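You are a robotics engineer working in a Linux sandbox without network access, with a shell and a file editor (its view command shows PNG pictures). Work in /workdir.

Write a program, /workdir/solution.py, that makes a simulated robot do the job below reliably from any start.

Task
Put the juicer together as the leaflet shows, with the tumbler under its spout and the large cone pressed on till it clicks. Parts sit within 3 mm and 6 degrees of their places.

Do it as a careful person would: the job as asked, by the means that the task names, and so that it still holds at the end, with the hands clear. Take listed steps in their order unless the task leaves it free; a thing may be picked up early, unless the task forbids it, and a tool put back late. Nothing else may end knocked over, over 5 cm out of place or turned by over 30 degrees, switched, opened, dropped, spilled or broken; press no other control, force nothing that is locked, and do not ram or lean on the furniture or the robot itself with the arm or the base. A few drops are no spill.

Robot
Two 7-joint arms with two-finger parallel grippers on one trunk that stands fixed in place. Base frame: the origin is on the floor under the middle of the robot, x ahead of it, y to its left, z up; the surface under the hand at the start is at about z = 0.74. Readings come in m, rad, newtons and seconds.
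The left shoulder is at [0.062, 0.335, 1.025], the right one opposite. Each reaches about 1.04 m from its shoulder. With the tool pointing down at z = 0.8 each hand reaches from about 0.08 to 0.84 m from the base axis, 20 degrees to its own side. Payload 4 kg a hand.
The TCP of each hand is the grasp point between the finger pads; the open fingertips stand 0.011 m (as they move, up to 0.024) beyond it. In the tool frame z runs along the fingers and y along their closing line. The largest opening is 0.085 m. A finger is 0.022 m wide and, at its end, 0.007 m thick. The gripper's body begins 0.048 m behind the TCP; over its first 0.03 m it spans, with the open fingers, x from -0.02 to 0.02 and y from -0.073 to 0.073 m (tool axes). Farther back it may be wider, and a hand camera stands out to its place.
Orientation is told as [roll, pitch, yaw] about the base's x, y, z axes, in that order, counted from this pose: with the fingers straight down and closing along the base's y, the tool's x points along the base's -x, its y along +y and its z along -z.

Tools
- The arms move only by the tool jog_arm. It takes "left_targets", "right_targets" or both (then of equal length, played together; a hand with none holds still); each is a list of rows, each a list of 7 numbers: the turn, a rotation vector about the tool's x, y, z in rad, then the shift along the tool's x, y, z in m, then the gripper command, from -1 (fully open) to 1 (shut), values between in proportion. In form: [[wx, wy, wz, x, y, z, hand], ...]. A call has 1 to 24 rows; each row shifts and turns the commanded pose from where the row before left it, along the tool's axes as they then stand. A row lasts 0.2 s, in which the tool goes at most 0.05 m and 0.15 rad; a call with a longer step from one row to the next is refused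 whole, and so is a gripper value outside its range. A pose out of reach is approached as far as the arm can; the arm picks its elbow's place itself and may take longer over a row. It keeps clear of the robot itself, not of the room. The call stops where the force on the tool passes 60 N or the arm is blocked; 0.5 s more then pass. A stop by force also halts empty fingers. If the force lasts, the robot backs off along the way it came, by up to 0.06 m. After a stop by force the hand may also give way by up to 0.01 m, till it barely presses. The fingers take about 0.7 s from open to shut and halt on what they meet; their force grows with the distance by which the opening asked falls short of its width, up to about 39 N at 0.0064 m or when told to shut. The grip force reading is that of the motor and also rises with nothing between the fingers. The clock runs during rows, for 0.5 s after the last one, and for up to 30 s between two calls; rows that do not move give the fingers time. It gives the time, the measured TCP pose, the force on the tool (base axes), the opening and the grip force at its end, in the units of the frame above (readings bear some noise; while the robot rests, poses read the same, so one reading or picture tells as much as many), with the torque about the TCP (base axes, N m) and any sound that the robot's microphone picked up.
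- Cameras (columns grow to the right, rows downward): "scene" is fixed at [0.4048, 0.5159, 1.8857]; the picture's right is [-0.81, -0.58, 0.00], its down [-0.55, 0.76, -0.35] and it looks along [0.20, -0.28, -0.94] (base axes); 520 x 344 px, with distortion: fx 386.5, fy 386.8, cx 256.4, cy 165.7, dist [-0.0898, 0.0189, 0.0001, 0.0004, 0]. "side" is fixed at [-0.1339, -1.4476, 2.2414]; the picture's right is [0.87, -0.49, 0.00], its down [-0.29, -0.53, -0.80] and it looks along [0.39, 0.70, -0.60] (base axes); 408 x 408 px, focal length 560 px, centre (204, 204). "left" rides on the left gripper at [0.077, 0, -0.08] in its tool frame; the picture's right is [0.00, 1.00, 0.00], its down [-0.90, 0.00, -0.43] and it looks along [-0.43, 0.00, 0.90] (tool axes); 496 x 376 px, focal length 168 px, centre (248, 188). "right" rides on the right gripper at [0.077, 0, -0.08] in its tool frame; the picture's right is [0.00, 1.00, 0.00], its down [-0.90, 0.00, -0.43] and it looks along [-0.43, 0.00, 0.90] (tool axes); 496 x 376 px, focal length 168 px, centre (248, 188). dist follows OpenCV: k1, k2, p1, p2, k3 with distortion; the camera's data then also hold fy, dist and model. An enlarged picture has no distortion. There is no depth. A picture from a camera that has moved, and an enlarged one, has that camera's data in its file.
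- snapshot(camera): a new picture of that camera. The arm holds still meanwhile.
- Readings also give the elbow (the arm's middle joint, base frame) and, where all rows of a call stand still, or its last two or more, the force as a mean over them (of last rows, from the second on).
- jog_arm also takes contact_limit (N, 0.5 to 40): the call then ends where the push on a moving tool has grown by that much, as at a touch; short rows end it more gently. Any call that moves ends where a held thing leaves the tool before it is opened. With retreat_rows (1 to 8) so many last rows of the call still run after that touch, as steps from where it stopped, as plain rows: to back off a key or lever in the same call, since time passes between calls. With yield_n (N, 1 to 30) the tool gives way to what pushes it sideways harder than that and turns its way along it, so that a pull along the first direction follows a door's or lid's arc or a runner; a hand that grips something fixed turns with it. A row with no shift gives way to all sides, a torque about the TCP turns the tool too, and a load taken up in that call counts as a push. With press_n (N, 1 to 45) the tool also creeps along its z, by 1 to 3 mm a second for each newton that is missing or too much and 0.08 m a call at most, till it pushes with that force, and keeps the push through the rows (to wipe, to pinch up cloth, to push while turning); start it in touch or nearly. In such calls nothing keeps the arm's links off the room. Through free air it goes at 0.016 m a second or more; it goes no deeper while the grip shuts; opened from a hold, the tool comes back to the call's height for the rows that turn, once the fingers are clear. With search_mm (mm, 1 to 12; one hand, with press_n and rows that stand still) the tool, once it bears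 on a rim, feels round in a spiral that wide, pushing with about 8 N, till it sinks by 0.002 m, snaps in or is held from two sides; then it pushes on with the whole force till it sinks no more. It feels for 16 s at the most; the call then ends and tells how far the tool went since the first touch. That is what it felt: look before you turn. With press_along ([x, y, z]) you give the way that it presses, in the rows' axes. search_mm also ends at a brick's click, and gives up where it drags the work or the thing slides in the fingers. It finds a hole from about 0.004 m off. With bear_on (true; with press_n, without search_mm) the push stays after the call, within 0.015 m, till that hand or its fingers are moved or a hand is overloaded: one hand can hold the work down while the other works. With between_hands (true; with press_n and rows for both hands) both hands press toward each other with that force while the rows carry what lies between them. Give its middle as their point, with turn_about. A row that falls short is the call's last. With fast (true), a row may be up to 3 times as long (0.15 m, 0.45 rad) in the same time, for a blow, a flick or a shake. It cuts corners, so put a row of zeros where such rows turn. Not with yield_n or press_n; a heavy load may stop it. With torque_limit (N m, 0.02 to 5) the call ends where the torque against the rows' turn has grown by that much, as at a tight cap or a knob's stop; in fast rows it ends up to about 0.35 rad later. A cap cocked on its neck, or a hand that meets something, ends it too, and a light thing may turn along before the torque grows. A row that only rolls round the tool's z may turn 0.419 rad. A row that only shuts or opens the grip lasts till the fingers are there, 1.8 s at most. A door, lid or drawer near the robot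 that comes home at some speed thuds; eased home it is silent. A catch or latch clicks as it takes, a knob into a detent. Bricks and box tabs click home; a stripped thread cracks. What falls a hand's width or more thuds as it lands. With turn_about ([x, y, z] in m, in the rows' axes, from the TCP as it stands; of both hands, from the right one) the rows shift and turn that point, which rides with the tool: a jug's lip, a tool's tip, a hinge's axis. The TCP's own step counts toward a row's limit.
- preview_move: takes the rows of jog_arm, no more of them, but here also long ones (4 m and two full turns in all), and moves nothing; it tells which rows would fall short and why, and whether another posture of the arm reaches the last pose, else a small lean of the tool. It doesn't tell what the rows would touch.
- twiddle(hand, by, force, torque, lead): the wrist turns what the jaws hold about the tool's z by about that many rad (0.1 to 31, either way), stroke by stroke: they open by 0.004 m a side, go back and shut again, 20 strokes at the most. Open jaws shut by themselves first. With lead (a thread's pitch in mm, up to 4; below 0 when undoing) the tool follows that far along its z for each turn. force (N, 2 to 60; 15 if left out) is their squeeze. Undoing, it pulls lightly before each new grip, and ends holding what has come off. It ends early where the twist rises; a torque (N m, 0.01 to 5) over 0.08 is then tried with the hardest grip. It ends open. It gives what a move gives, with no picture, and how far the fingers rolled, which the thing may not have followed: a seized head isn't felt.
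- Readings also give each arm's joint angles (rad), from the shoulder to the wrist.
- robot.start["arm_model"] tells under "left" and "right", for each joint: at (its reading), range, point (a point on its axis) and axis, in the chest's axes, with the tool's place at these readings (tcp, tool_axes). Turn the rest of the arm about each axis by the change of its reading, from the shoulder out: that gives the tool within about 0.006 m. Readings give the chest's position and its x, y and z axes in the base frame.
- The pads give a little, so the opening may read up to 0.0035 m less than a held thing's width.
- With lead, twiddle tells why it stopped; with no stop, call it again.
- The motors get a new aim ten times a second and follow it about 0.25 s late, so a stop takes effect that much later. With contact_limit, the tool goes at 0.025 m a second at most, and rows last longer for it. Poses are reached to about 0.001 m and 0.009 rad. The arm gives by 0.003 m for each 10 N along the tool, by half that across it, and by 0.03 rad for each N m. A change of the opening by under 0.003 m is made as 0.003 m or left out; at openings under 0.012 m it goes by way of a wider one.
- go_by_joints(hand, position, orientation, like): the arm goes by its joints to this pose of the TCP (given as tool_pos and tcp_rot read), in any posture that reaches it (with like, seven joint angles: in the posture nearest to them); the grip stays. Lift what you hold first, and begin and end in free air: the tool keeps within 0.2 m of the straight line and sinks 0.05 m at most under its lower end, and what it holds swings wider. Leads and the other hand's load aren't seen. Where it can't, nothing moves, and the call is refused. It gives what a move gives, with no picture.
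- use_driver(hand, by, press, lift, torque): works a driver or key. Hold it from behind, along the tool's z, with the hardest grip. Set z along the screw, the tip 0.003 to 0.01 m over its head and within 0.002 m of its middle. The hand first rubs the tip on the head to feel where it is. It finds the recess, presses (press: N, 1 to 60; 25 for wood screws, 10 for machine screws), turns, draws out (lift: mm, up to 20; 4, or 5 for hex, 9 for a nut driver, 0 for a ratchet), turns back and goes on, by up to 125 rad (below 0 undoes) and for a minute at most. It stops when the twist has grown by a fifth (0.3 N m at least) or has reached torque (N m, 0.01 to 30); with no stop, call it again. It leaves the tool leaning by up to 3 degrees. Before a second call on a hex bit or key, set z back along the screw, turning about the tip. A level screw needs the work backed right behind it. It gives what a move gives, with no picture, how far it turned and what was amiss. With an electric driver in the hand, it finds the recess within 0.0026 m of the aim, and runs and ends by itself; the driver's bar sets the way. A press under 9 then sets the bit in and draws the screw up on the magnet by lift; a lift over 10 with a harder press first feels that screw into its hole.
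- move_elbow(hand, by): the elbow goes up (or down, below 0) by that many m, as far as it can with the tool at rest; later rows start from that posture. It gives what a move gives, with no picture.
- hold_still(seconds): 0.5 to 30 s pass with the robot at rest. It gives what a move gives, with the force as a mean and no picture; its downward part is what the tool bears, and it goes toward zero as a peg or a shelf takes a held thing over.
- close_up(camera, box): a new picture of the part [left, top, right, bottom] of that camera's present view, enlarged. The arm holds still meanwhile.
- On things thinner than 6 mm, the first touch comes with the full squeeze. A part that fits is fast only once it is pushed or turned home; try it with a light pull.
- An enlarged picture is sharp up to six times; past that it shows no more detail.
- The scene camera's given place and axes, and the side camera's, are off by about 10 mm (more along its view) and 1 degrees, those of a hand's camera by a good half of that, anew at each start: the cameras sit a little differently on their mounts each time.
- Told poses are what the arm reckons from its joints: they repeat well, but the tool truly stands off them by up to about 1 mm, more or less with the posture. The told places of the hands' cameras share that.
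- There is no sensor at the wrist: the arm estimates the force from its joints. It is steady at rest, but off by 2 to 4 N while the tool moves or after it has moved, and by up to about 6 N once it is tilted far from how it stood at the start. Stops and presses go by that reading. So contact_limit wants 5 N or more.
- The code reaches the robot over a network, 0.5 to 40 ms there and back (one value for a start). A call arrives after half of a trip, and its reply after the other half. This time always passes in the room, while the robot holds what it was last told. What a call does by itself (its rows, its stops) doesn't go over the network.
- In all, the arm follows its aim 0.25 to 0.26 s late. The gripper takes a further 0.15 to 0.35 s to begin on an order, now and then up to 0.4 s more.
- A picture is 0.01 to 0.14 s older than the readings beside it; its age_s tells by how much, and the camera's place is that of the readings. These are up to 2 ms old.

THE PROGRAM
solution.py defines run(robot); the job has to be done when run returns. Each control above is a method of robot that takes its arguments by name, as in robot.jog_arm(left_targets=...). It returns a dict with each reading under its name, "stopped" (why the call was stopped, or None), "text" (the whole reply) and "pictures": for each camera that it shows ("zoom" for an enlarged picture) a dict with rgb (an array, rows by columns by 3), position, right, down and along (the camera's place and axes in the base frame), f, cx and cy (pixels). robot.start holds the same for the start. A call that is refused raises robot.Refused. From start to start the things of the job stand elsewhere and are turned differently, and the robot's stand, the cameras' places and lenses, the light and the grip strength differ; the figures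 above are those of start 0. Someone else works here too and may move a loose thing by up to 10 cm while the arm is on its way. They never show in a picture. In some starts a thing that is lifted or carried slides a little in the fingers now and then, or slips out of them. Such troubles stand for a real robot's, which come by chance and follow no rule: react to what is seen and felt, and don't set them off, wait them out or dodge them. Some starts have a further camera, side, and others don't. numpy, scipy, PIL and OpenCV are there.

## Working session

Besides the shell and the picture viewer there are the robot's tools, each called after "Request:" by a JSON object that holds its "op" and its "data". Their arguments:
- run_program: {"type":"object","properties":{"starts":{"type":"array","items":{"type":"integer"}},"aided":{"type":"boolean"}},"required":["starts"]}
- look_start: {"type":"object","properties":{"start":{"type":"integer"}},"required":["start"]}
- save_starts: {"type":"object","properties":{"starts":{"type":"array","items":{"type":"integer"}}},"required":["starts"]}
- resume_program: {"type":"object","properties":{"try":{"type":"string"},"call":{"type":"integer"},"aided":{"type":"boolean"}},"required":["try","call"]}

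Start 0 reads:
t: 0.0
left_tool_pos: [0.4811, 0.4354, 1.0693]
left_tcp_rot: [0.0, 0.0, 0.0]
left_wrist_force: [0.0, 0.0, 0.0]
left_moment: [0.0, 0.0, 0.0]
left_finger_gap: 0.0852
left_gripper_force: 0.1
left_joint angles: [0.45, 0.414, 1.063, 1.452, -0.36, 1.485, -2.536]
left_elbow: [0.2199, 0.2619, 1.408]
right_tool_pos: [0.4506, -0.0916, 1.0691]
right_tcp_rot: [0.0, 0.0, 0.0]
right_wrist_force: [0.0, 0.0, 0.0]
right_moment: [0.0, 0.0, 0.0]
right_finger_gap: 0.0852
right_gripper_force: 0.1
right_joint angles: [0.307, 0.38, -0.361, 1.337, 0.133, 1.449, 2.478]
right_elbow: [0.2088, -0.2891, 1.4159]
chest position: [-0.0003, 0.0001, 1.025]
chest axes: [[1.0, 0.0, 0.0], [0.0, 1.0, 0.0], [0.0, 0.0, 1.0]]
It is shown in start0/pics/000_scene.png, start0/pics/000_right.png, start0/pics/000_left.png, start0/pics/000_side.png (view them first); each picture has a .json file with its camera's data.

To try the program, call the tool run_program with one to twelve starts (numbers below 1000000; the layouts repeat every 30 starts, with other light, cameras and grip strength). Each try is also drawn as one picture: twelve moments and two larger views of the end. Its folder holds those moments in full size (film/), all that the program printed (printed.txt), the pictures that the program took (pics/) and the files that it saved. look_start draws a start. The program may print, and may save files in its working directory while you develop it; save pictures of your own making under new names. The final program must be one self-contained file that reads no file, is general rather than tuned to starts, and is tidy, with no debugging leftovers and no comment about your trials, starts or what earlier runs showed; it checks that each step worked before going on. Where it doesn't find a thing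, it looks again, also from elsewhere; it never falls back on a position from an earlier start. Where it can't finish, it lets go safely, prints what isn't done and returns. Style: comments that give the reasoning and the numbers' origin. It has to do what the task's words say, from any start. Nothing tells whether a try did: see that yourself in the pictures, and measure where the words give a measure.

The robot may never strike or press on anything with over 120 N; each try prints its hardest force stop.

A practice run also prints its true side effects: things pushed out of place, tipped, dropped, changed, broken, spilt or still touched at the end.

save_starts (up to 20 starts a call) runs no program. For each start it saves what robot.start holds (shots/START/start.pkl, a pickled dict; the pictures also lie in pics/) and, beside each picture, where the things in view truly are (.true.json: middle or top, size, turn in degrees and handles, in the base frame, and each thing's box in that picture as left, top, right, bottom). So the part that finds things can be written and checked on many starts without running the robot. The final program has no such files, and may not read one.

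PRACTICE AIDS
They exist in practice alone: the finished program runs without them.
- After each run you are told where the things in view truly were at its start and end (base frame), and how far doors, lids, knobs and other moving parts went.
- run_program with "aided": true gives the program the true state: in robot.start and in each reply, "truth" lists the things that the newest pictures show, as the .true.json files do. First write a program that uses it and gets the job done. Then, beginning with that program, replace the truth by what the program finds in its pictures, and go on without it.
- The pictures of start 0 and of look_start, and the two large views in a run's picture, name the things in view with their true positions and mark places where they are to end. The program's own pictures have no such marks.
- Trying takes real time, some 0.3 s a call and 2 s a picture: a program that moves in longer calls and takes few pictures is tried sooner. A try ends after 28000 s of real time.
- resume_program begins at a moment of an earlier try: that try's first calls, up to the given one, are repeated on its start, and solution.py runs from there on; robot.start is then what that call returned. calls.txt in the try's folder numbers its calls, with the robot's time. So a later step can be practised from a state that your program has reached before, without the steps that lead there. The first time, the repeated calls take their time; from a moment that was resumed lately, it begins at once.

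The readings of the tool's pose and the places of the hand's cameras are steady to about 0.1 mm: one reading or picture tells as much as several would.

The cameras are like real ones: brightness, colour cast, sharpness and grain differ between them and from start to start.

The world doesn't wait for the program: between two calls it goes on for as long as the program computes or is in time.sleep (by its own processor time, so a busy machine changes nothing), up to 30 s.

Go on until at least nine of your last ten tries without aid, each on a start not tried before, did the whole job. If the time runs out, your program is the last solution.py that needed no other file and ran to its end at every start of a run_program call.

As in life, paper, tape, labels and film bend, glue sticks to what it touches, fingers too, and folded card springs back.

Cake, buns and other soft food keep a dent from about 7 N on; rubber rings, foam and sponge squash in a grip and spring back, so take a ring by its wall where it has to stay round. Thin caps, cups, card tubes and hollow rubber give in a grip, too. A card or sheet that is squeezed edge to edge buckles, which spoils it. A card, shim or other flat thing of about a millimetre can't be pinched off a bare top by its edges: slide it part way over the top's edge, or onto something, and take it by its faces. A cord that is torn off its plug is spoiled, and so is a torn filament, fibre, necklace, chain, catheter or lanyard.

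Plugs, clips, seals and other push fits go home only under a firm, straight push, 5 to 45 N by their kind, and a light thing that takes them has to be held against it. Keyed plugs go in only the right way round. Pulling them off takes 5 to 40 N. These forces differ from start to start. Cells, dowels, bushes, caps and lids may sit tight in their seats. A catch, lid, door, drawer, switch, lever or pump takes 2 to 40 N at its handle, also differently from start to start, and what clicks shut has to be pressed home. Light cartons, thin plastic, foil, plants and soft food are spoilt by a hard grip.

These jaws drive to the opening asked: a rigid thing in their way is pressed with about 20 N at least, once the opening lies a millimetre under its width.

```bash
cd /workdir; ls -laR . | head -50; cat start0/pics/*.json; nproc; free -g; python -V
```

```text
.:
total 16
drwxr-xr-x  4 agent agent 4096 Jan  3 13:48 .
drwxr-xr-x 22 root  root  4096 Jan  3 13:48 ..
drwxr-xr-x  2 agent agent 4096 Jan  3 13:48 pics
drwxr-xr-x  3 agent agent 4096 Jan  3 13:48 start0

./pics:
total 8
drwxr-xr-x 2 agent agent 4096 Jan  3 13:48 .
drwxr-xr-x 4 agent agent 4096 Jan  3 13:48 ..

./start0:
total 12
drwxr-xr-x 3 agent agent 4096 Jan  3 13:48 .
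drwxr-xr-x 4 agent agent 4096 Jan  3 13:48 ..
drwxr-xr-x 2 agent agent 4096 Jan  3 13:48 pics

./start0/pics:
total 1028
drwxr-xr-x 2 agent agent   4096 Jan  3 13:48 .
drwxr-xr-x 3 agent agent   4096 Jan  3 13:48 ..
-rw-r--r-- 1 agent agent    189 Jan  1  1970 000_left.json
-rw-r--r-- 1 agent agent 287066 Jan  1  1970 000_left.png
-rw-r--r-- 1 agent agent    197 Jan  1  1970 000_right.json
-rw-r--r-- 1 agent agent 227412 Jan  1  1970 000_right.png
-rw-r--r-- 1 agent agent    277 Jan  1  1970 000_scene.json
-rw-r--r-- 1 agent agent 245926 Jan  1  1970 000_scene.png
-rw-r--r-- 1 agent agent    196 Jan  1  1970 000_side.json
-rw-r--r-- 1 agent agent 255562 Jan  1  1970 000_side.png
{"position": [0.4039, 0.4352, 1.15], "right": [0.0013, 1.0, 0.0011], "down": [0.9028, -0.0017, 0.43], "along": [0.43, 0.0003, -0.9028], "f": 168.5, "cx": 248.0, "cy": 188.0, "age_s": 0.021}{"position": [0.3733, -0.0896, 1.1489], "right": [0.0017, 1.0, 0.0002], "down": [0.9031, -0.0017, 0.4296], "along": [0.4296, -0.0005, -0.9031], "f": 168.5, "cx": 248.0, "cy": 188.0, "age_s": 0.032}{"position": [0.4048, 0.5159, 1.8857], "right": [-0.8114, -0.5846, 0.0], "down": [-0.5479, 0.7604, -0.3487], "along": [0.2038, -0.2829, -0.9372], "f": 386.5, "cx": 256.4, "cy": 165.7, "fy": 386.8, "dist": [-0.0898, 0.0189, 0.0001, 0.0004, 0], "model": "radial", "age_s": 0.054}{"position": [-0.1339, -1.4476, 2.2414], "right": [0.874, -0.486, 0.0], "down": [-0.2925, -0.5261, -0.7985], "along": [0.3881, 0.6979, -0.602], "f": 560.5, "cx": 204.0, "cy": 204.0, "age_s": 0.04}2
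               total        used        free      shared  buff/cache   available
Mem:               3           0           3           0           0           3
Swap:              0           0           0
Python 3.13.15
```

View /workdir/start0/pics/000_scene.png

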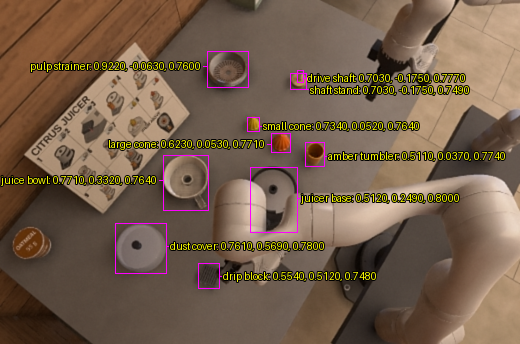

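View /workdir/start0/pics/000_right.png

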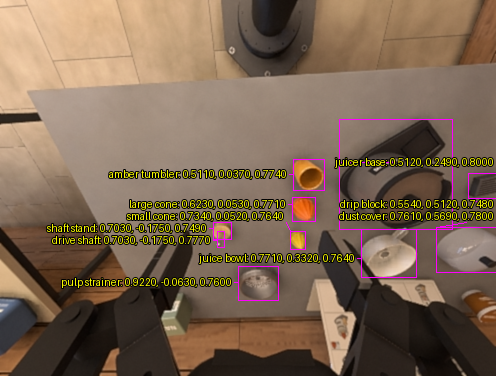

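View /workdir/start0/pics/000_left.png

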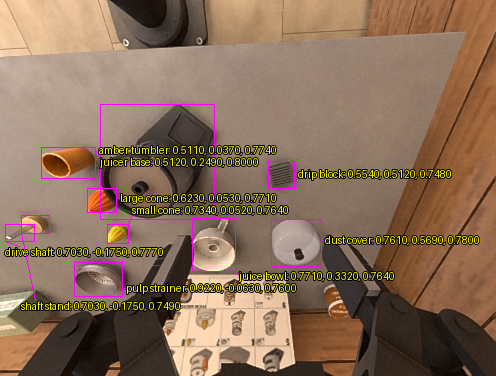

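View /workdir/start0/pics/000_side.png

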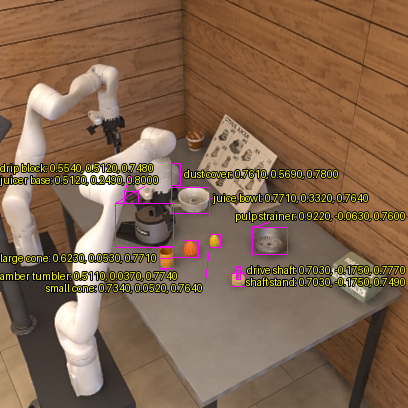

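Request:
{"op": "save_starts", "data": {"starts": [0,1,2,3,4,5,6,7,8,9,10,11,12,13,14,15,16,17,18,19]}}

```text
shots/0: start.pkl, pics/000_scene.true.json, pics/000_right.true.json, pics/000_left.true.json, pics/000_side.true.json
shots/1: start.pkl, pics/000_scene.true.json, pics/000_right.true.json, pics/000_left.true.json, pics/000_side.true.json
shots/2: start.pkl, pics/000_scene.true.json, pics/000_right.true.json, pics/000_left.true.json, pics/000_side.true.json
shots/3: start.pkl, pics/000_scene.true.json, pics/000_right.true.json, pics/000_left.true.json, pics/000_side.true.json
shots/4: start.pkl, pics/000_scene.true.json, pics/000_right.true.json, pics/000_left.true.json, pics/000_side.true.json
shots/5: start.pkl, pics/000_scene.true.json, pics/000_right.true.json, pics/000_left.true.json, pics/000_side.true.json
shots/6: start.pkl, pics/000_scene.true.json, pics/000_right.true.json, pics/000_left.true.json, pics/000_side.true.json
shots/7: start.pkl, pics/000_scene.true.json, pics/000_right.true.json, pics/000_left.true.json, pics/000_side.true.json
shots/8: start.pkl, pics/000_scene.true.json, pics/000_right.true.json, pics/000_left.true.json, pics/000_side.true.json
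shots/9: start.pkl, pics/000_scene.true.json, pics/000_right.true.json, pics/000_left.true.json, pics/000_side.true.json
shots/10: start.pkl, pics/000_scene.true.json, pics/000_right.true.json, pics/000_left.true.json, pics/000_side.true.json
shots/11: start.pkl, pics/000_scene.true.json, pics/000_right.true.json, pics/000_left.true.json, pics/000_side.true.json
shots/12: start.pkl, pics/000_scene.true.json, pics/000_right.true.json, pics/000_left.true.json, pics/000_side.true.json
shots/13: start.pkl, pics/000_scene.true.json, pics/000_right.true.json, pics/000_left.true.json, pics/000_side.true.json
shots/14: start.pkl, pics/000_scene.true.json, pics/000_right.true.json, pics/000_left.true.json, pics/000_side.true.json
shots/15: start.pkl, pics/000_scene.true.json, pics/000_right.true.json, pics/000_left.true.json, pics/000_side.true.json
shots/16: start.pkl, pics/000_scene.true.json, pics/000_right.true.json, pics/000_left.true.json, pics/000_side.true.json
shots/17: start.pkl, pics/000_scene.true.json, pics/000_right.true.json, pics/000_left.true.json, pics/000_side.true.json
shots/18: start.pkl, pics/000_scene.true.json, pics/000_right.true.json, pics/000_left.true.json, pics/000_side.true.json
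shots/19: start.pkl, pics/000_scene.true.json, pics/000_right.true.json, pics/000_left.true.json, pics/000_side.true.json
```

```bash
cd /workdir; cat > solution.py <<'EOF'
def run(robot):
    s = robot.start
    print({k: (v if k not in ('pictures',) else list(v)) for k, v in s.items()})
    r = robot.close_up(camera="scene", box=[20, 35, 200, 215])
    print(r['text'])
    r = robot.close_up(camera="scene", box=[20, 95, 120, 195])
    r = robot.close_up(camera="scene", box=[80, 40, 180, 140])
    r = robot.close_up(camera="side", box=[190, 110, 290, 210])
    r = robot.close_up(camera="left", box=[160, 260, 300, 376])
    r = robot.close_up(camera="left", box=[90, 95, 230, 235])
    print({k: (v if k not in ('pictures',) else {kk:{a:(b if a!='rgb' else b.shape) for a,b in vv.items()} for kk,vv in v.items()}) for k, v in r.items()})
EOF
```

```text
(no output)
```

Request:
{"op": "run_program", "data": {"starts": [0], "aided": true}}

```text
start 0: the program ran to its end; ended at 0 s after 6 calls; force stops 0; side effects: none; picture: runs/002_start0/film.png
truly, at the start (base frame, m): juicer base middle [0.512, 0.249, 0.8], turned -129.0 degrees; drip block middle [0.554, 0.512, 0.748], turned 106.0 degrees; amber tumbler middle [0.511, 0.037, 0.774], turned 72.0 degrees; drive shaft middle [0.703, -0.175, 0.777], turned -106.0 degrees; juice bowl middle [0.771, 0.332, 0.764], turned -113.0 degrees; pulp strainer middle [0.922, -0.063, 0.76], turned 162.0 degrees; small cone middle [0.734, 0.052, 0.764], turned -164.0 degrees; dust cover middle [0.761, 0.569, 0.78], turned 136.0 degrees; large cone middle [0.623, 0.053, 0.771], turned 48.0 degrees; shaft stand middle [0.703, -0.175, 0.749], turned -106.0 degrees
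truly, at the end (base frame, m): juicer base middle [0.512, 0.249, 0.8], turned -129.0 degrees; drip block middle [0.554, 0.512, 0.748], turned 106.0 degrees; amber tumbler middle [0.511, 0.037, 0.774], turned 72.0 degrees; drive shaft middle [0.703, -0.175, 0.777], turned -106.0 degrees; juice bowl middle [0.771, 0.332, 0.764], turned -113.0 degrees; pulp strainer middle [0.922, -0.063, 0.76], turned 162.0 degrees; small cone middle [0.734, 0.052, 0.764], turned -164.0 degrees; dust cover middle [0.761, 0.569, 0.78], turned 136.0 degrees; large cone middle [0.623, 0.053, 0.771], turned 48.0 degrees; shaft stand middle [0.703, -0.175, 0.749], turned -106.0 degrees
2.04204, 2.04204], [-3.05433, 3.05433]], 'point': [[0.06, -0.33, -0.1284], [0.0616, -0.3351, 0.0], [0.138, -0.3175, 0.1953], [0.2087, -0.2888, 0.3915], [0.368, -0.1565, 0.3668], [0.4507, -0.0917, 0.3538], [0.4506, -0.0916, 0.1864]], 'axis': [[0.0, 0.0, 1.0], [-0.3032, 0.9529, 0.0], [-0.3539, -0.1126, -0.9285], [-0.5969, 0.7914, 0.1316], [-0.7825, -0.6105, 0.1225], [-0.6152, 0.7884, -0.0001], [0.0003, 0.0003, 1.0]], 'slides': [False, False, False, False, False, False, False], 'tcp': [0.4505, -0.0916, 0.0443], 'tool_axes': [[-1.0, 0.0001, 0.0003], [0.0001, 1.0, -0.0003], [-0.0003, -0.0003, -1.0]]}}}
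1.85 times; it has an f, cx and cy of its own
{'stopped': None, 'text': '2.69 times; it has an f, cx and cy of its own', '2.69 times; it has an f, cx and cy of its own': '', 'truth': [{'name': 'juicer base', 'centre': [0.512, 0.249, 0.8], 'size': [0.156, 0.228, 0.12], 'yaw': -129.0, 'tilt': 0, 'foot_top_z': [0.74, 0.86]}, {'name': 'drip block', 'centre': [0.554, 0.512, 0.748], 'size': [0.054, 0.054, 0.016], 'yaw': 106.0, 'tilt': 0, 'foot_top_z': [0.74, 0.756]}, {'name': 'amber tumbler', 'centre': [0.511, 0.037, 0.774], 'size': [0.054, 0.054, 0.068], 'yaw': 72.0, 'tilt': 0, 'foot_top_z': [0.74, 0.808]}, {'name': 'drive shaft', 'centre': [0.703, -0.175, 0.777], 'size': [0.012, 0.014, 0.066], 'yaw': -106.0, 'tilt': 0, 'foot_top_z': [0.744, 0.81]}, {'name': 'juice bowl', 'centre': [0.771, 0.332, 0.764], 'size': [0.136, 0.168, 0.048], 'yaw': -113.0, 'tilt': 0, 'foot_top_z': [0.74, 0.788]}, {'name': 'pulp strainer', 'centre': [0.922, -0.063, 0.76], 'size': [0.138, 0.138, 0.04], 'yaw': 162.0, 'tilt': 0, 'foot_top_z': [0.74, 0.78]}, {'name': 'small cone', 'centre': [0.734, 0.052, 0.764], 'size': [0.042, 0.042, 0.048], 'yaw': -164.0, 'tilt': 0, 'foot_top_z': [0.74, 0.788]}, {'name': 'dust cover', 'centre': [0.761, 0.569, 0.78], 'size': [0.136, 0.136, 0.08], 'yaw': 136.0, 'tilt': 0, 'foot_top_z': [0.74, 0.82]}, {'name': 'large cone', 'centre': [0.623, 0.053, 0.771], 'size': [0.058, 0.055, 0.062], 'yaw': 48.0, 'tilt': 0, 'foot_top_z': [0.74, 0.802]}, {'name': 'shaft stand', 'centre': [0.703, -0.175, 0.749], 'size': [0.052, 0.052, 0.018], 'yaw': -106.0, 'tilt': 0, 'foot_top_z': [0.74, 0.758]}], 'pictures': {'zoom': {'position': array([0.4039, 0.4352, 1.1501]), 'right': array([0.0018, 1.    , 0.0015]), 'down': array([ 0.9029, -0.0023,  0.4299]), 'along': array([ 4.299e-01,  5.000e-04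, -9.029e-01]), 'f': 452.5, 'cx': 484.3, 'cy': 249.8, 'age_s': 0.048, 'rgb': (376, 496, 3)}}}
```

```bash
cd /workdir; ls -R runs | head -50; cat runs/002_start0/calls.txt; head -c 3000 runs/002_start0/printed.txt; cat shots/0/pics/000_scene.true.json
```

```text
runs:
002_start0

runs/002_start0:
calls.txt
film
film.png
pics
printed.txt
solution.py

runs/002_start0/film:
00_0s.png
01_0s.png
02_0s.png
03_0s.png
04_0s.png
05_0s.png
06_0s.png
07_0s.png
08_0s.png
09_0s.png
10_0s.png
11_0s.png

runs/002_start0/pics:
000_left.json
000_left.png
000_right.json
000_right.png
000_scene.json
000_scene.png
000_side.json
000_side.png
001_zoom.json
001_zoom.png
002_zoom.json
002_zoom.png
003_zoom.json
003_zoom.png
004_zoom.json
004_zoom.png
005_zoom.json
005_zoom.png
006_zoom.json
006_zoom.png
1 0.0 s close_up
2 0.1 s close_up
3 0.1 s close_up
4 0.1 s close_up
5 0.1 s close_up
6 0.2 s close_up
{'stopped': None, 'text': 't: 0.0\nleft_tool_pos: [0.4811, 0.4354, 1.0693]\nleft_tcp_rot: [0.0, 0.0, 0.0]\nleft_wrist_force: [0.0, 0.0, 0.0]\nleft_moment: [0.0, 0.0, 0.0]\nleft_finger_gap: 0.0852\nleft_gripper_force: 0.1\nleft_joint angles: [0.45, 0.414, 1.063, 1.452, -0.36, 1.485, -2.536]\nleft_elbow: [0.2199, 0.2619, 1.408]\nright_tool_pos: [0.4506, -0.0916, 1.0691]\nright_tcp_rot: [0.0, 0.0, 0.0]\nright_wrist_force: [0.0, 0.0, 0.0]\nright_moment: [0.0, 0.0, 0.0]\nright_finger_gap: 0.0852\nright_gripper_force: 0.1\nright_joint angles: [0.307, 0.38, -0.361, 1.337, 0.133, 1.449, 2.478]\nright_elbow: [0.2088, -0.2891, 1.4159]\nchest position: [-0.0003, 0.0001, 1.025]\nchest axes: [[1.0, 0.0, 0.0], [0.0, 1.0, 0.0], [0.0, 0.0, 1.0]]', 't': 0.0, 'left_tool_pos': [0.4811, 0.4354, 1.0693], 'left_tcp_rot': [0.0, 0.0, 0.0], 'left_wrist_force': [0.0, 0.0, 0.0], 'left_moment': [0.0, 0.0, 0.0], 'left_finger_gap':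 0.0852, 'left_gripper_force': 0.1, 'left_joint angles': [0.45, 0.414, 1.063, 1.452, -0.36, 1.485, -2.536], 'left_elbow': [0.2199, 0.2619, 1.408], 'right_tool_pos': [0.4506, -0.0916, 1.0691], 'right_tcp_rot': [0.0, 0.0, 0.0], 'right_wrist_force': [0.0, 0.0, 0.0], 'right_moment': [0.0, 0.0, 0.0], 'right_finger_gap': 0.0852, 'right_gripper_force': 0.1, 'right_joint angles': [0.307, 0.38, -0.361, 1.337, 0.133, 1.449, 2.478], 'right_elbow': [0.2088, -0.2891, 1.4159], 'chest position': [-0.0003, 0.0001, 1.025], 'chest axes': [[1.0, 0.0, 0.0], [0.0, 1.0, 0.0], [0.0, 0.0, 1.0]], 'truth': [{'name': 'juicer base', 'centre': [0.512, 0.249, 0.8], 'size': [0.156, 0.228, 0.12], 'yaw': -129.0, 'tilt': 0, 'foot_top_z': [0.74, 0.86]}, {'name': 'drip block', 'centre': [0.554, 0.512, 0.748], 'size': [0.054, 0.054, 0.016], 'yaw': 106.0, 'tilt': 0, 'foot_top_z': [0.74, 0.756]}, {'name': 'amber tumbler', 'centre': [0.511, 0.037, 0.774], 'size': [0.054, 0.054, 0.068], 'yaw': 72.0, 'tilt': 0, 'foot_top_z': [0.74, 0.808]}, {'name': 'drive shaft', 'centre': [0.703, -0.175, 0.777], 'size': [0.012, 0.014, 0.066], 'yaw': -106.0, 'tilt': 0, 'foot_top_z': [0.744, 0.81]}, {'name': 'juice bowl', 'centre': [0.771, 0.332, 0.764], 'size': [0.136, 0.168, 0.048], 'yaw': -113.0, 'tilt': 0, 'foot_top_z': [0.74, 0.788]}, {'name': 'pulp strainer', 'centre': [0.922, -0.063, 0.76], 'size': [0.138, 0.138, 0.04], 'yaw': 162.0, 'tilt': 0, 'foot_top_z': [0.74, 0.78]}, {'name': 'small cone', 'centre': [0.734, 0.052, 0.764], 'size': [0.042, 0.042, 0.048], 'yaw': -164.0, 'tilt': 0, 'foot_top_z': [0.74, 0.788]}, {'name': 'dust cover', 'centre': [0.761, 0.569, 0.78], 'size': [0.136, 0.136, 0.08], 'yaw': 136.0, 'tilt': 0, 'foot_top_z': [0.74, 0.82]}, {'name': 'large cone', 'centre': [0.623, 0.053, 0.771], 'size': [0.058, 0.055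, 0.062], 'yaw': 48.0, 'tilt': 0, 'foot_top_z': [0.74, 0.802]}, {'name': 'shaft stand', 'centre': [0.703, -0.175, 0.749], 'size': [0.052, 0.052, 0.018], 'yaw': -106.0, 'tilt': 0, 'foot_top_z': [0.74, 0.758]}], 'pictures': ['scene', 'right', 'left', 'side'], 'arm_model': {'left': {"time_s": 0.0, "things": [{"name": "juicer base", "centre": [0.512, 0.249, 0.8], "size": [0.156, 0.228, 0.12], "yaw": -129.0, "tilt": 0, "foot_top_z": [0.74, 0.86], "box": [250, 167, 297, 232]}, {"name": "drip block", "centre": [0.554, 0.512, 0.748], "size": [0.054, 0.054, 0.016], "yaw": 106.0, "tilt": 0, "foot_top_z": [0.74, 0.756], "box": [198, 263, 219, 288]}, {"name": "amber tumbler", "centre": [0.511, 0.037, 0.774], "size": [0.054, 0.054, 0.068], "yaw": 72.0, "tilt": 0, "foot_top_z": [0.74, 0.808], "box": [305, 142, 324, 166]}, {"name": "drive shaft", "centre": [0.703, -0.175, 0.777], "size": [0.012, 0.014, 0.066], "yaw": -106.0, "tilt": 0, "foot_top_z": [0.744, 0.81], "box": [297, 70, 303, 82]}, {"name": "juice bowl", "centre": [0.771, 0.332, 0.764], "size": [0.136, 0.168, 0.048], "yaw": -113.0, "tilt": 0, "foot_top_z": [0.74, 0.788], "box": [163, 155, 208, 210]}, {"name": "pulp strainer", "centre": [0.922, -0.063, 0.76], "size": [0.138, 0.138, 0.04], "yaw": 162.0, "tilt": 0, "foot_top_z": [0.74, 0.78], "box": [207, 51, 248, 87]}, {"name": "small cone", "centre": [0.734, 0.052, 0.764], "size": [0.042, 0.042, 0.048], "yaw": -164.0, "tilt": 0, "foot_top_z": [0.74, 0.788], "box": [247, 117, 259, 131]}, {"name": "dust cover", "centre": [0.761, 0.569, 0.78], "size": [0.136, 0.136, 0.08], "yaw": 136.0, "tilt": 0, "foot_top_z": [0.74, 0.82], "box": [115, 223, 166, 273]}, {"name": "large cone", "centre": [0.623, 0.053, 0.771], "size": [0.058, 0.055, 0.062], "yaw": 48.0, "tilt": 0, "foot_top_z": [0.74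, 0.802], "box": [271, 133, 290, 152]}, {"name": "shaft stand", "centre": [0.703, -0.175, 0.749], "size": [0.052, 0.052, 0.018], "yaw": -106.0, "tilt": 0, "foot_top_z": [0.74, 0.758], "box": [290, 73, 306, 89]}]}
```

View /workdir/runs/002_start0/pics/001_zoom.png

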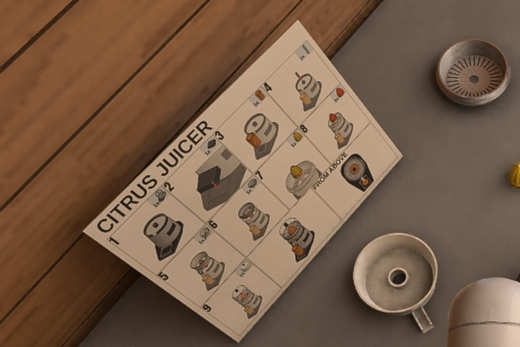

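View /workdir/runs/002_start0/pics/004_zoom.png

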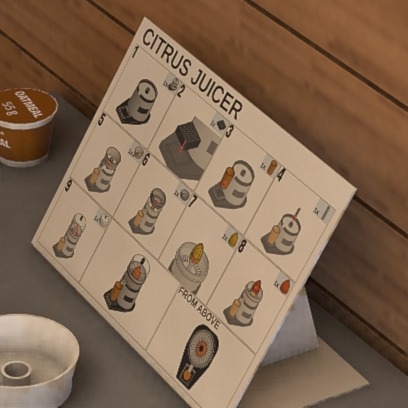

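View /workdir/runs/002_start0/pics/006_zoom.png

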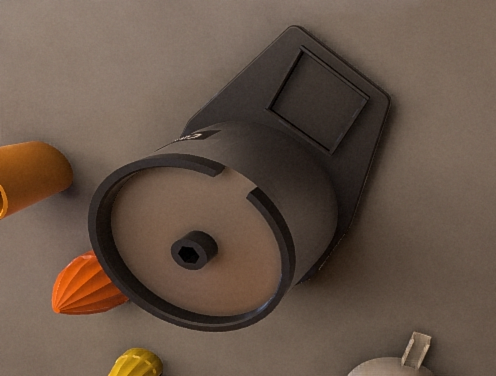

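View /workdir/runs/002_start0/film.png

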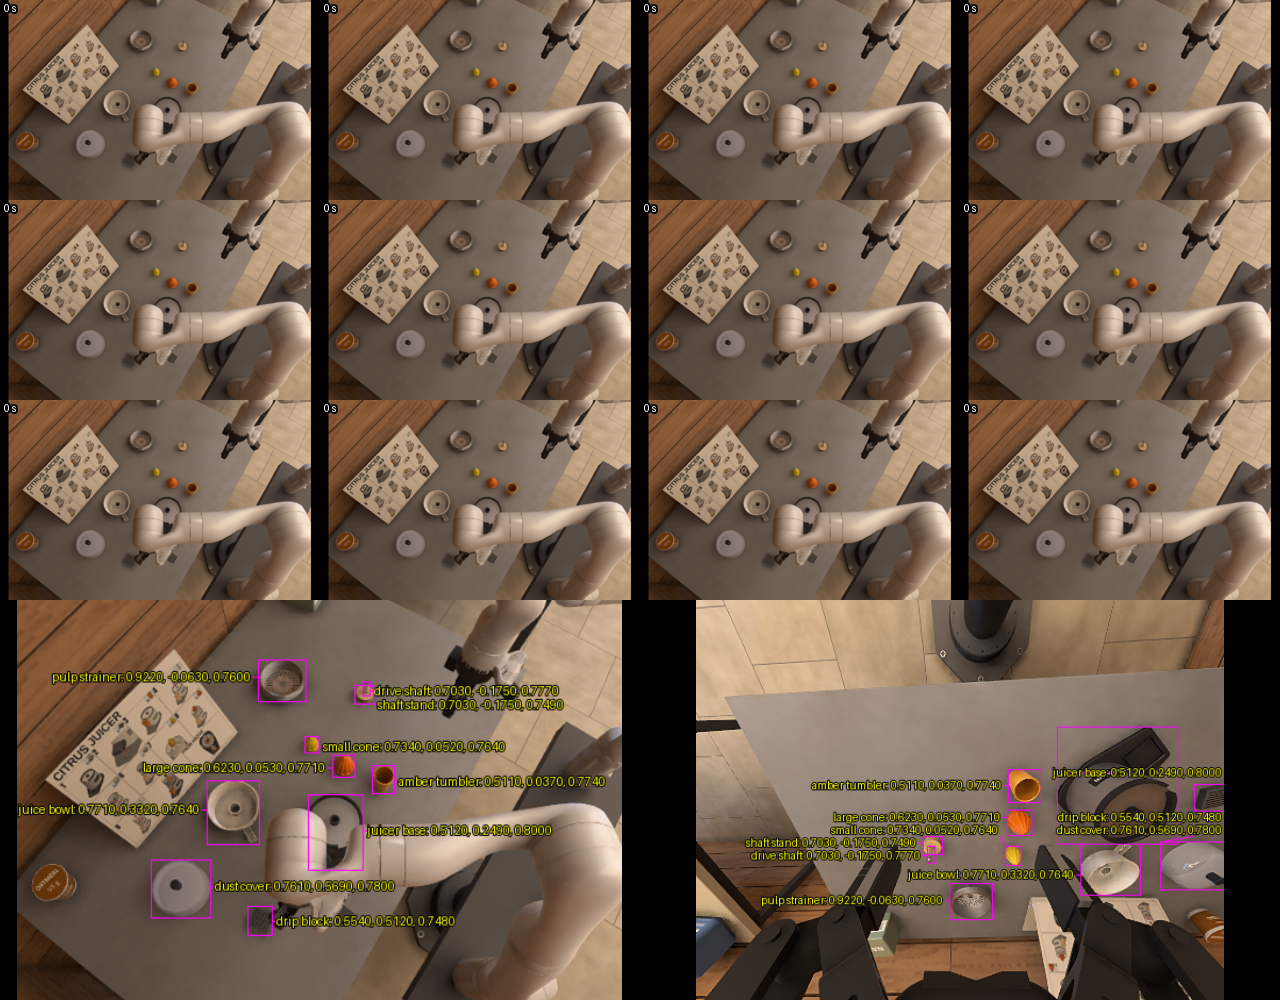

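```bash
cd /workdir; cat > tools_mont.py <<'EOF'
import sys, numpy as np
from PIL import Image, ImageDraw
def montage(files, out, cols=3, scale=1.0, labels=None):
    ims=[Image.open(f).convert('RGB') if isinstance(f,str) else Image.fromarray(f) for f in files]
    ims=[i.resize((int(i.width*scale),int(i.height*scale)),Image.LANCZOS) if scale!=1 else i for i in ims]
    w=max(i.width for i in ims); h=max(i.height for i in ims)
    rows=(len(ims)+cols-1)//cols
    M=Image.new('RGB',(w*cols,h*rows))
    d=ImageDraw.Draw(M)
    for k,i in enumerate(ims):
        M.paste(i,((k%cols)*w,(k//cols)*h))
        lab = labels[k] if labels else (files[k].split('/')[-1] if isinstance(files[k],str) else str(k))
        d.text(((k%cols)*w+3,(k//cols)*h+3),str(lab),fill=(255,255,0))
    M.save(out)
if __name__=='__main__':
    montage(sys.argv[4:],sys.argv[1],int(sys.argv[2]),float(sys.argv[3]))
EOF
mkdir -p v
python - <<'EOF'
from tools_mont import montage
import json,glob,os
montage([f'shots/{i}/pics/000_scene.png' for i in range(0,12)],'v/a.png',3,1.0,list(range(12)))
montage([f'shots/{i}/pics/000_scene.png' for i in range(12,20)],'v/b.png',3,1.0,list(range(12,20)))
for i in range(20):
    T={}
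    for f in glob.glob(f'shots/{i}/pics/*.true.json'):
        for t in json.load(open(f))['things']: T[t['name']]=t
    print(i, os.path.exists(f'shots/{i}/pics/000_side.png'))
    for n,t in T.items(): print('   ',n,t['centre'],t['size'],t['yaw'],t['tilt'],t['foot_top_z']) if i<4 else None
EOF
```

```text
0 True
    juicer base [0.512, 0.249, 0.8] [0.156, 0.228, 0.12] -129.0 0 [0.74, 0.86]
    drip block [0.554, 0.512, 0.748] [0.054, 0.054, 0.016] 106.0 0 [0.74, 0.756]
    amber tumbler [0.511, 0.037, 0.774] [0.054, 0.054, 0.068] 72.0 0 [0.74, 0.808]
    drive shaft [0.703, -0.175, 0.777] [0.012, 0.014, 0.066] -106.0 0 [0.744, 0.81]
    juice bowl [0.771, 0.332, 0.764] [0.136, 0.168, 0.048] -113.0 0 [0.74, 0.788]
    pulp strainer [0.922, -0.063, 0.76] [0.138, 0.138, 0.04] 162.0 0 [0.74, 0.78]
    small cone [0.734, 0.052, 0.764] [0.042, 0.042, 0.048] -164.0 0 [0.74, 0.788]
    dust cover [0.761, 0.569, 0.78] [0.136, 0.136, 0.08] 136.0 0 [0.74, 0.82]
    large cone [0.623, 0.053, 0.771] [0.058, 0.055, 0.062] 48.0 0 [0.74, 0.802]
    shaft stand [0.703, -0.175, 0.749] [0.052, 0.052, 0.018] -106.0 0 [0.74, 0.758]
1 True
    juicer base [0.677, -0.091, 0.8] [0.156, 0.228, 0.12] -91.0 0 [0.74, 0.86]
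    drip block [0.446, 0.046, 0.748] [0.054, 0.054, 0.016] -11.0 0 [0.74, 0.756]
    amber tumbler [0.447, -0.048, 0.774] [0.054, 0.054, 0.068] -117.0 0 [0.74, 0.808]
    drive shaft [0.497, -0.259, 0.777] [0.012, 0.014, 0.066] -96.0 0 [0.744, 0.81]
    juice bowl [0.738, 0.116, 0.764] [0.136, 0.168, 0.048] 73.0 0 [0.74, 0.788]
    pulp strainer [0.881, -0.283, 0.76] [0.138, 0.138, 0.04] -82.0 0 [0.74, 0.78]
    small cone [0.475, 0.165, 0.764] [0.042, 0.042, 0.048] 135.0 0 [0.74, 0.788]
    dust cover [0.611, 0.326, 0.78] [0.136, 0.136, 0.08] 20.0 0 [0.74, 0.82]
    large cone [0.63, -0.37, 0.771] [0.058, 0.055, 0.062] -132.0 0 [0.74, 0.802]
    shaft stand [0.497, -0.259, 0.749] [0.052, 0.052, 0.018] -96.0 0 [0.74, 0.758]
2 True
    juicer base [0.671, 0.075, 0.8] [0.156, 0.228, 0.12] -95.0 0 [0.74, 0.86]
    drip block [0.49, -0.015, 0.748] [0.054, 0.054, 0.016] 29.0 0 [0.74, 0.756]
    amber tumbler [0.574, -0.263, 0.774] [0.054, 0.054, 0.068] -75.0 0 [0.74, 0.808]
    drive shaft [0.468, -0.165, 0.777] [0.012, 0.014, 0.066] -101.0 0 [0.744, 0.81]
    juice bowl [0.735, 0.264, 0.764] [0.136, 0.168, 0.048] -118.0 0 [0.74, 0.788]
    pulp strainer [0.717, -0.096, 0.76] [0.138, 0.138, 0.04] -93.0 0 [0.74, 0.78]
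    small cone [0.412, 0.292, 0.764] [0.042, 0.042, 0.048] -115.0 0 [0.74, 0.788]
    dust cover [0.747, 0.469, 0.78] [0.136, 0.136, 0.08] -35.0 0 [0.74, 0.82]
    large cone [0.7, -0.254, 0.771] [0.058, 0.055, 0.062] 33.0 0 [0.74, 0.802]
    shaft stand [0.468, -0.165, 0.749] [0.052, 0.052, 0.018] -101.0 0 [0.74, 0.758]
3 True
    juicer base [0.637, 0.072, 0.8] [0.156, 0.228, 0.12] -84.0 0 [0.74, 0.86]
    drip block [0.412, 0.211, 0.748] [0.054, 0.054, 0.016] -5.0 0 [0.74, 0.756]
    amber tumbler [0.522, 0.183, 0.774] [0.054, 0.054, 0.068] -80.0 0 [0.74, 0.808]
    drive shaft [0.491, -0.056, 0.777] [0.012, 0.014, 0.066] -85.0 0 [0.744, 0.81]
    juice bowl [0.686, 0.285, 0.764] [0.136, 0.168, 0.048] -109.0 0 [0.74, 0.788]
    pulp strainer [0.802, -0.114, 0.76] [0.138, 0.138, 0.04] -113.0 0 [0.74, 0.78]
    small cone [0.407, 0.315, 0.764] [0.042, 0.042, 0.048] 86.0 0 [0.74, 0.788]
    dust cover [0.683, 0.463, 0.78] [0.136, 0.136, 0.08] -92.0 0 [0.74, 0.82]
    large cone [0.645, -0.248, 0.771] [0.058, 0.055, 0.062] 86.0 0 [0.74, 0.802]
    shaft stand [0.491, -0.056, 0.749] [0.052, 0.052, 0.018] -85.0 0 [0.74, 0.758]
4 True
5 True
6 True
7 True
8 True
9 True
10 True
11 True
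12 True
13 True
14 True
15 True
16 True
17 True
18 True
19 True
```

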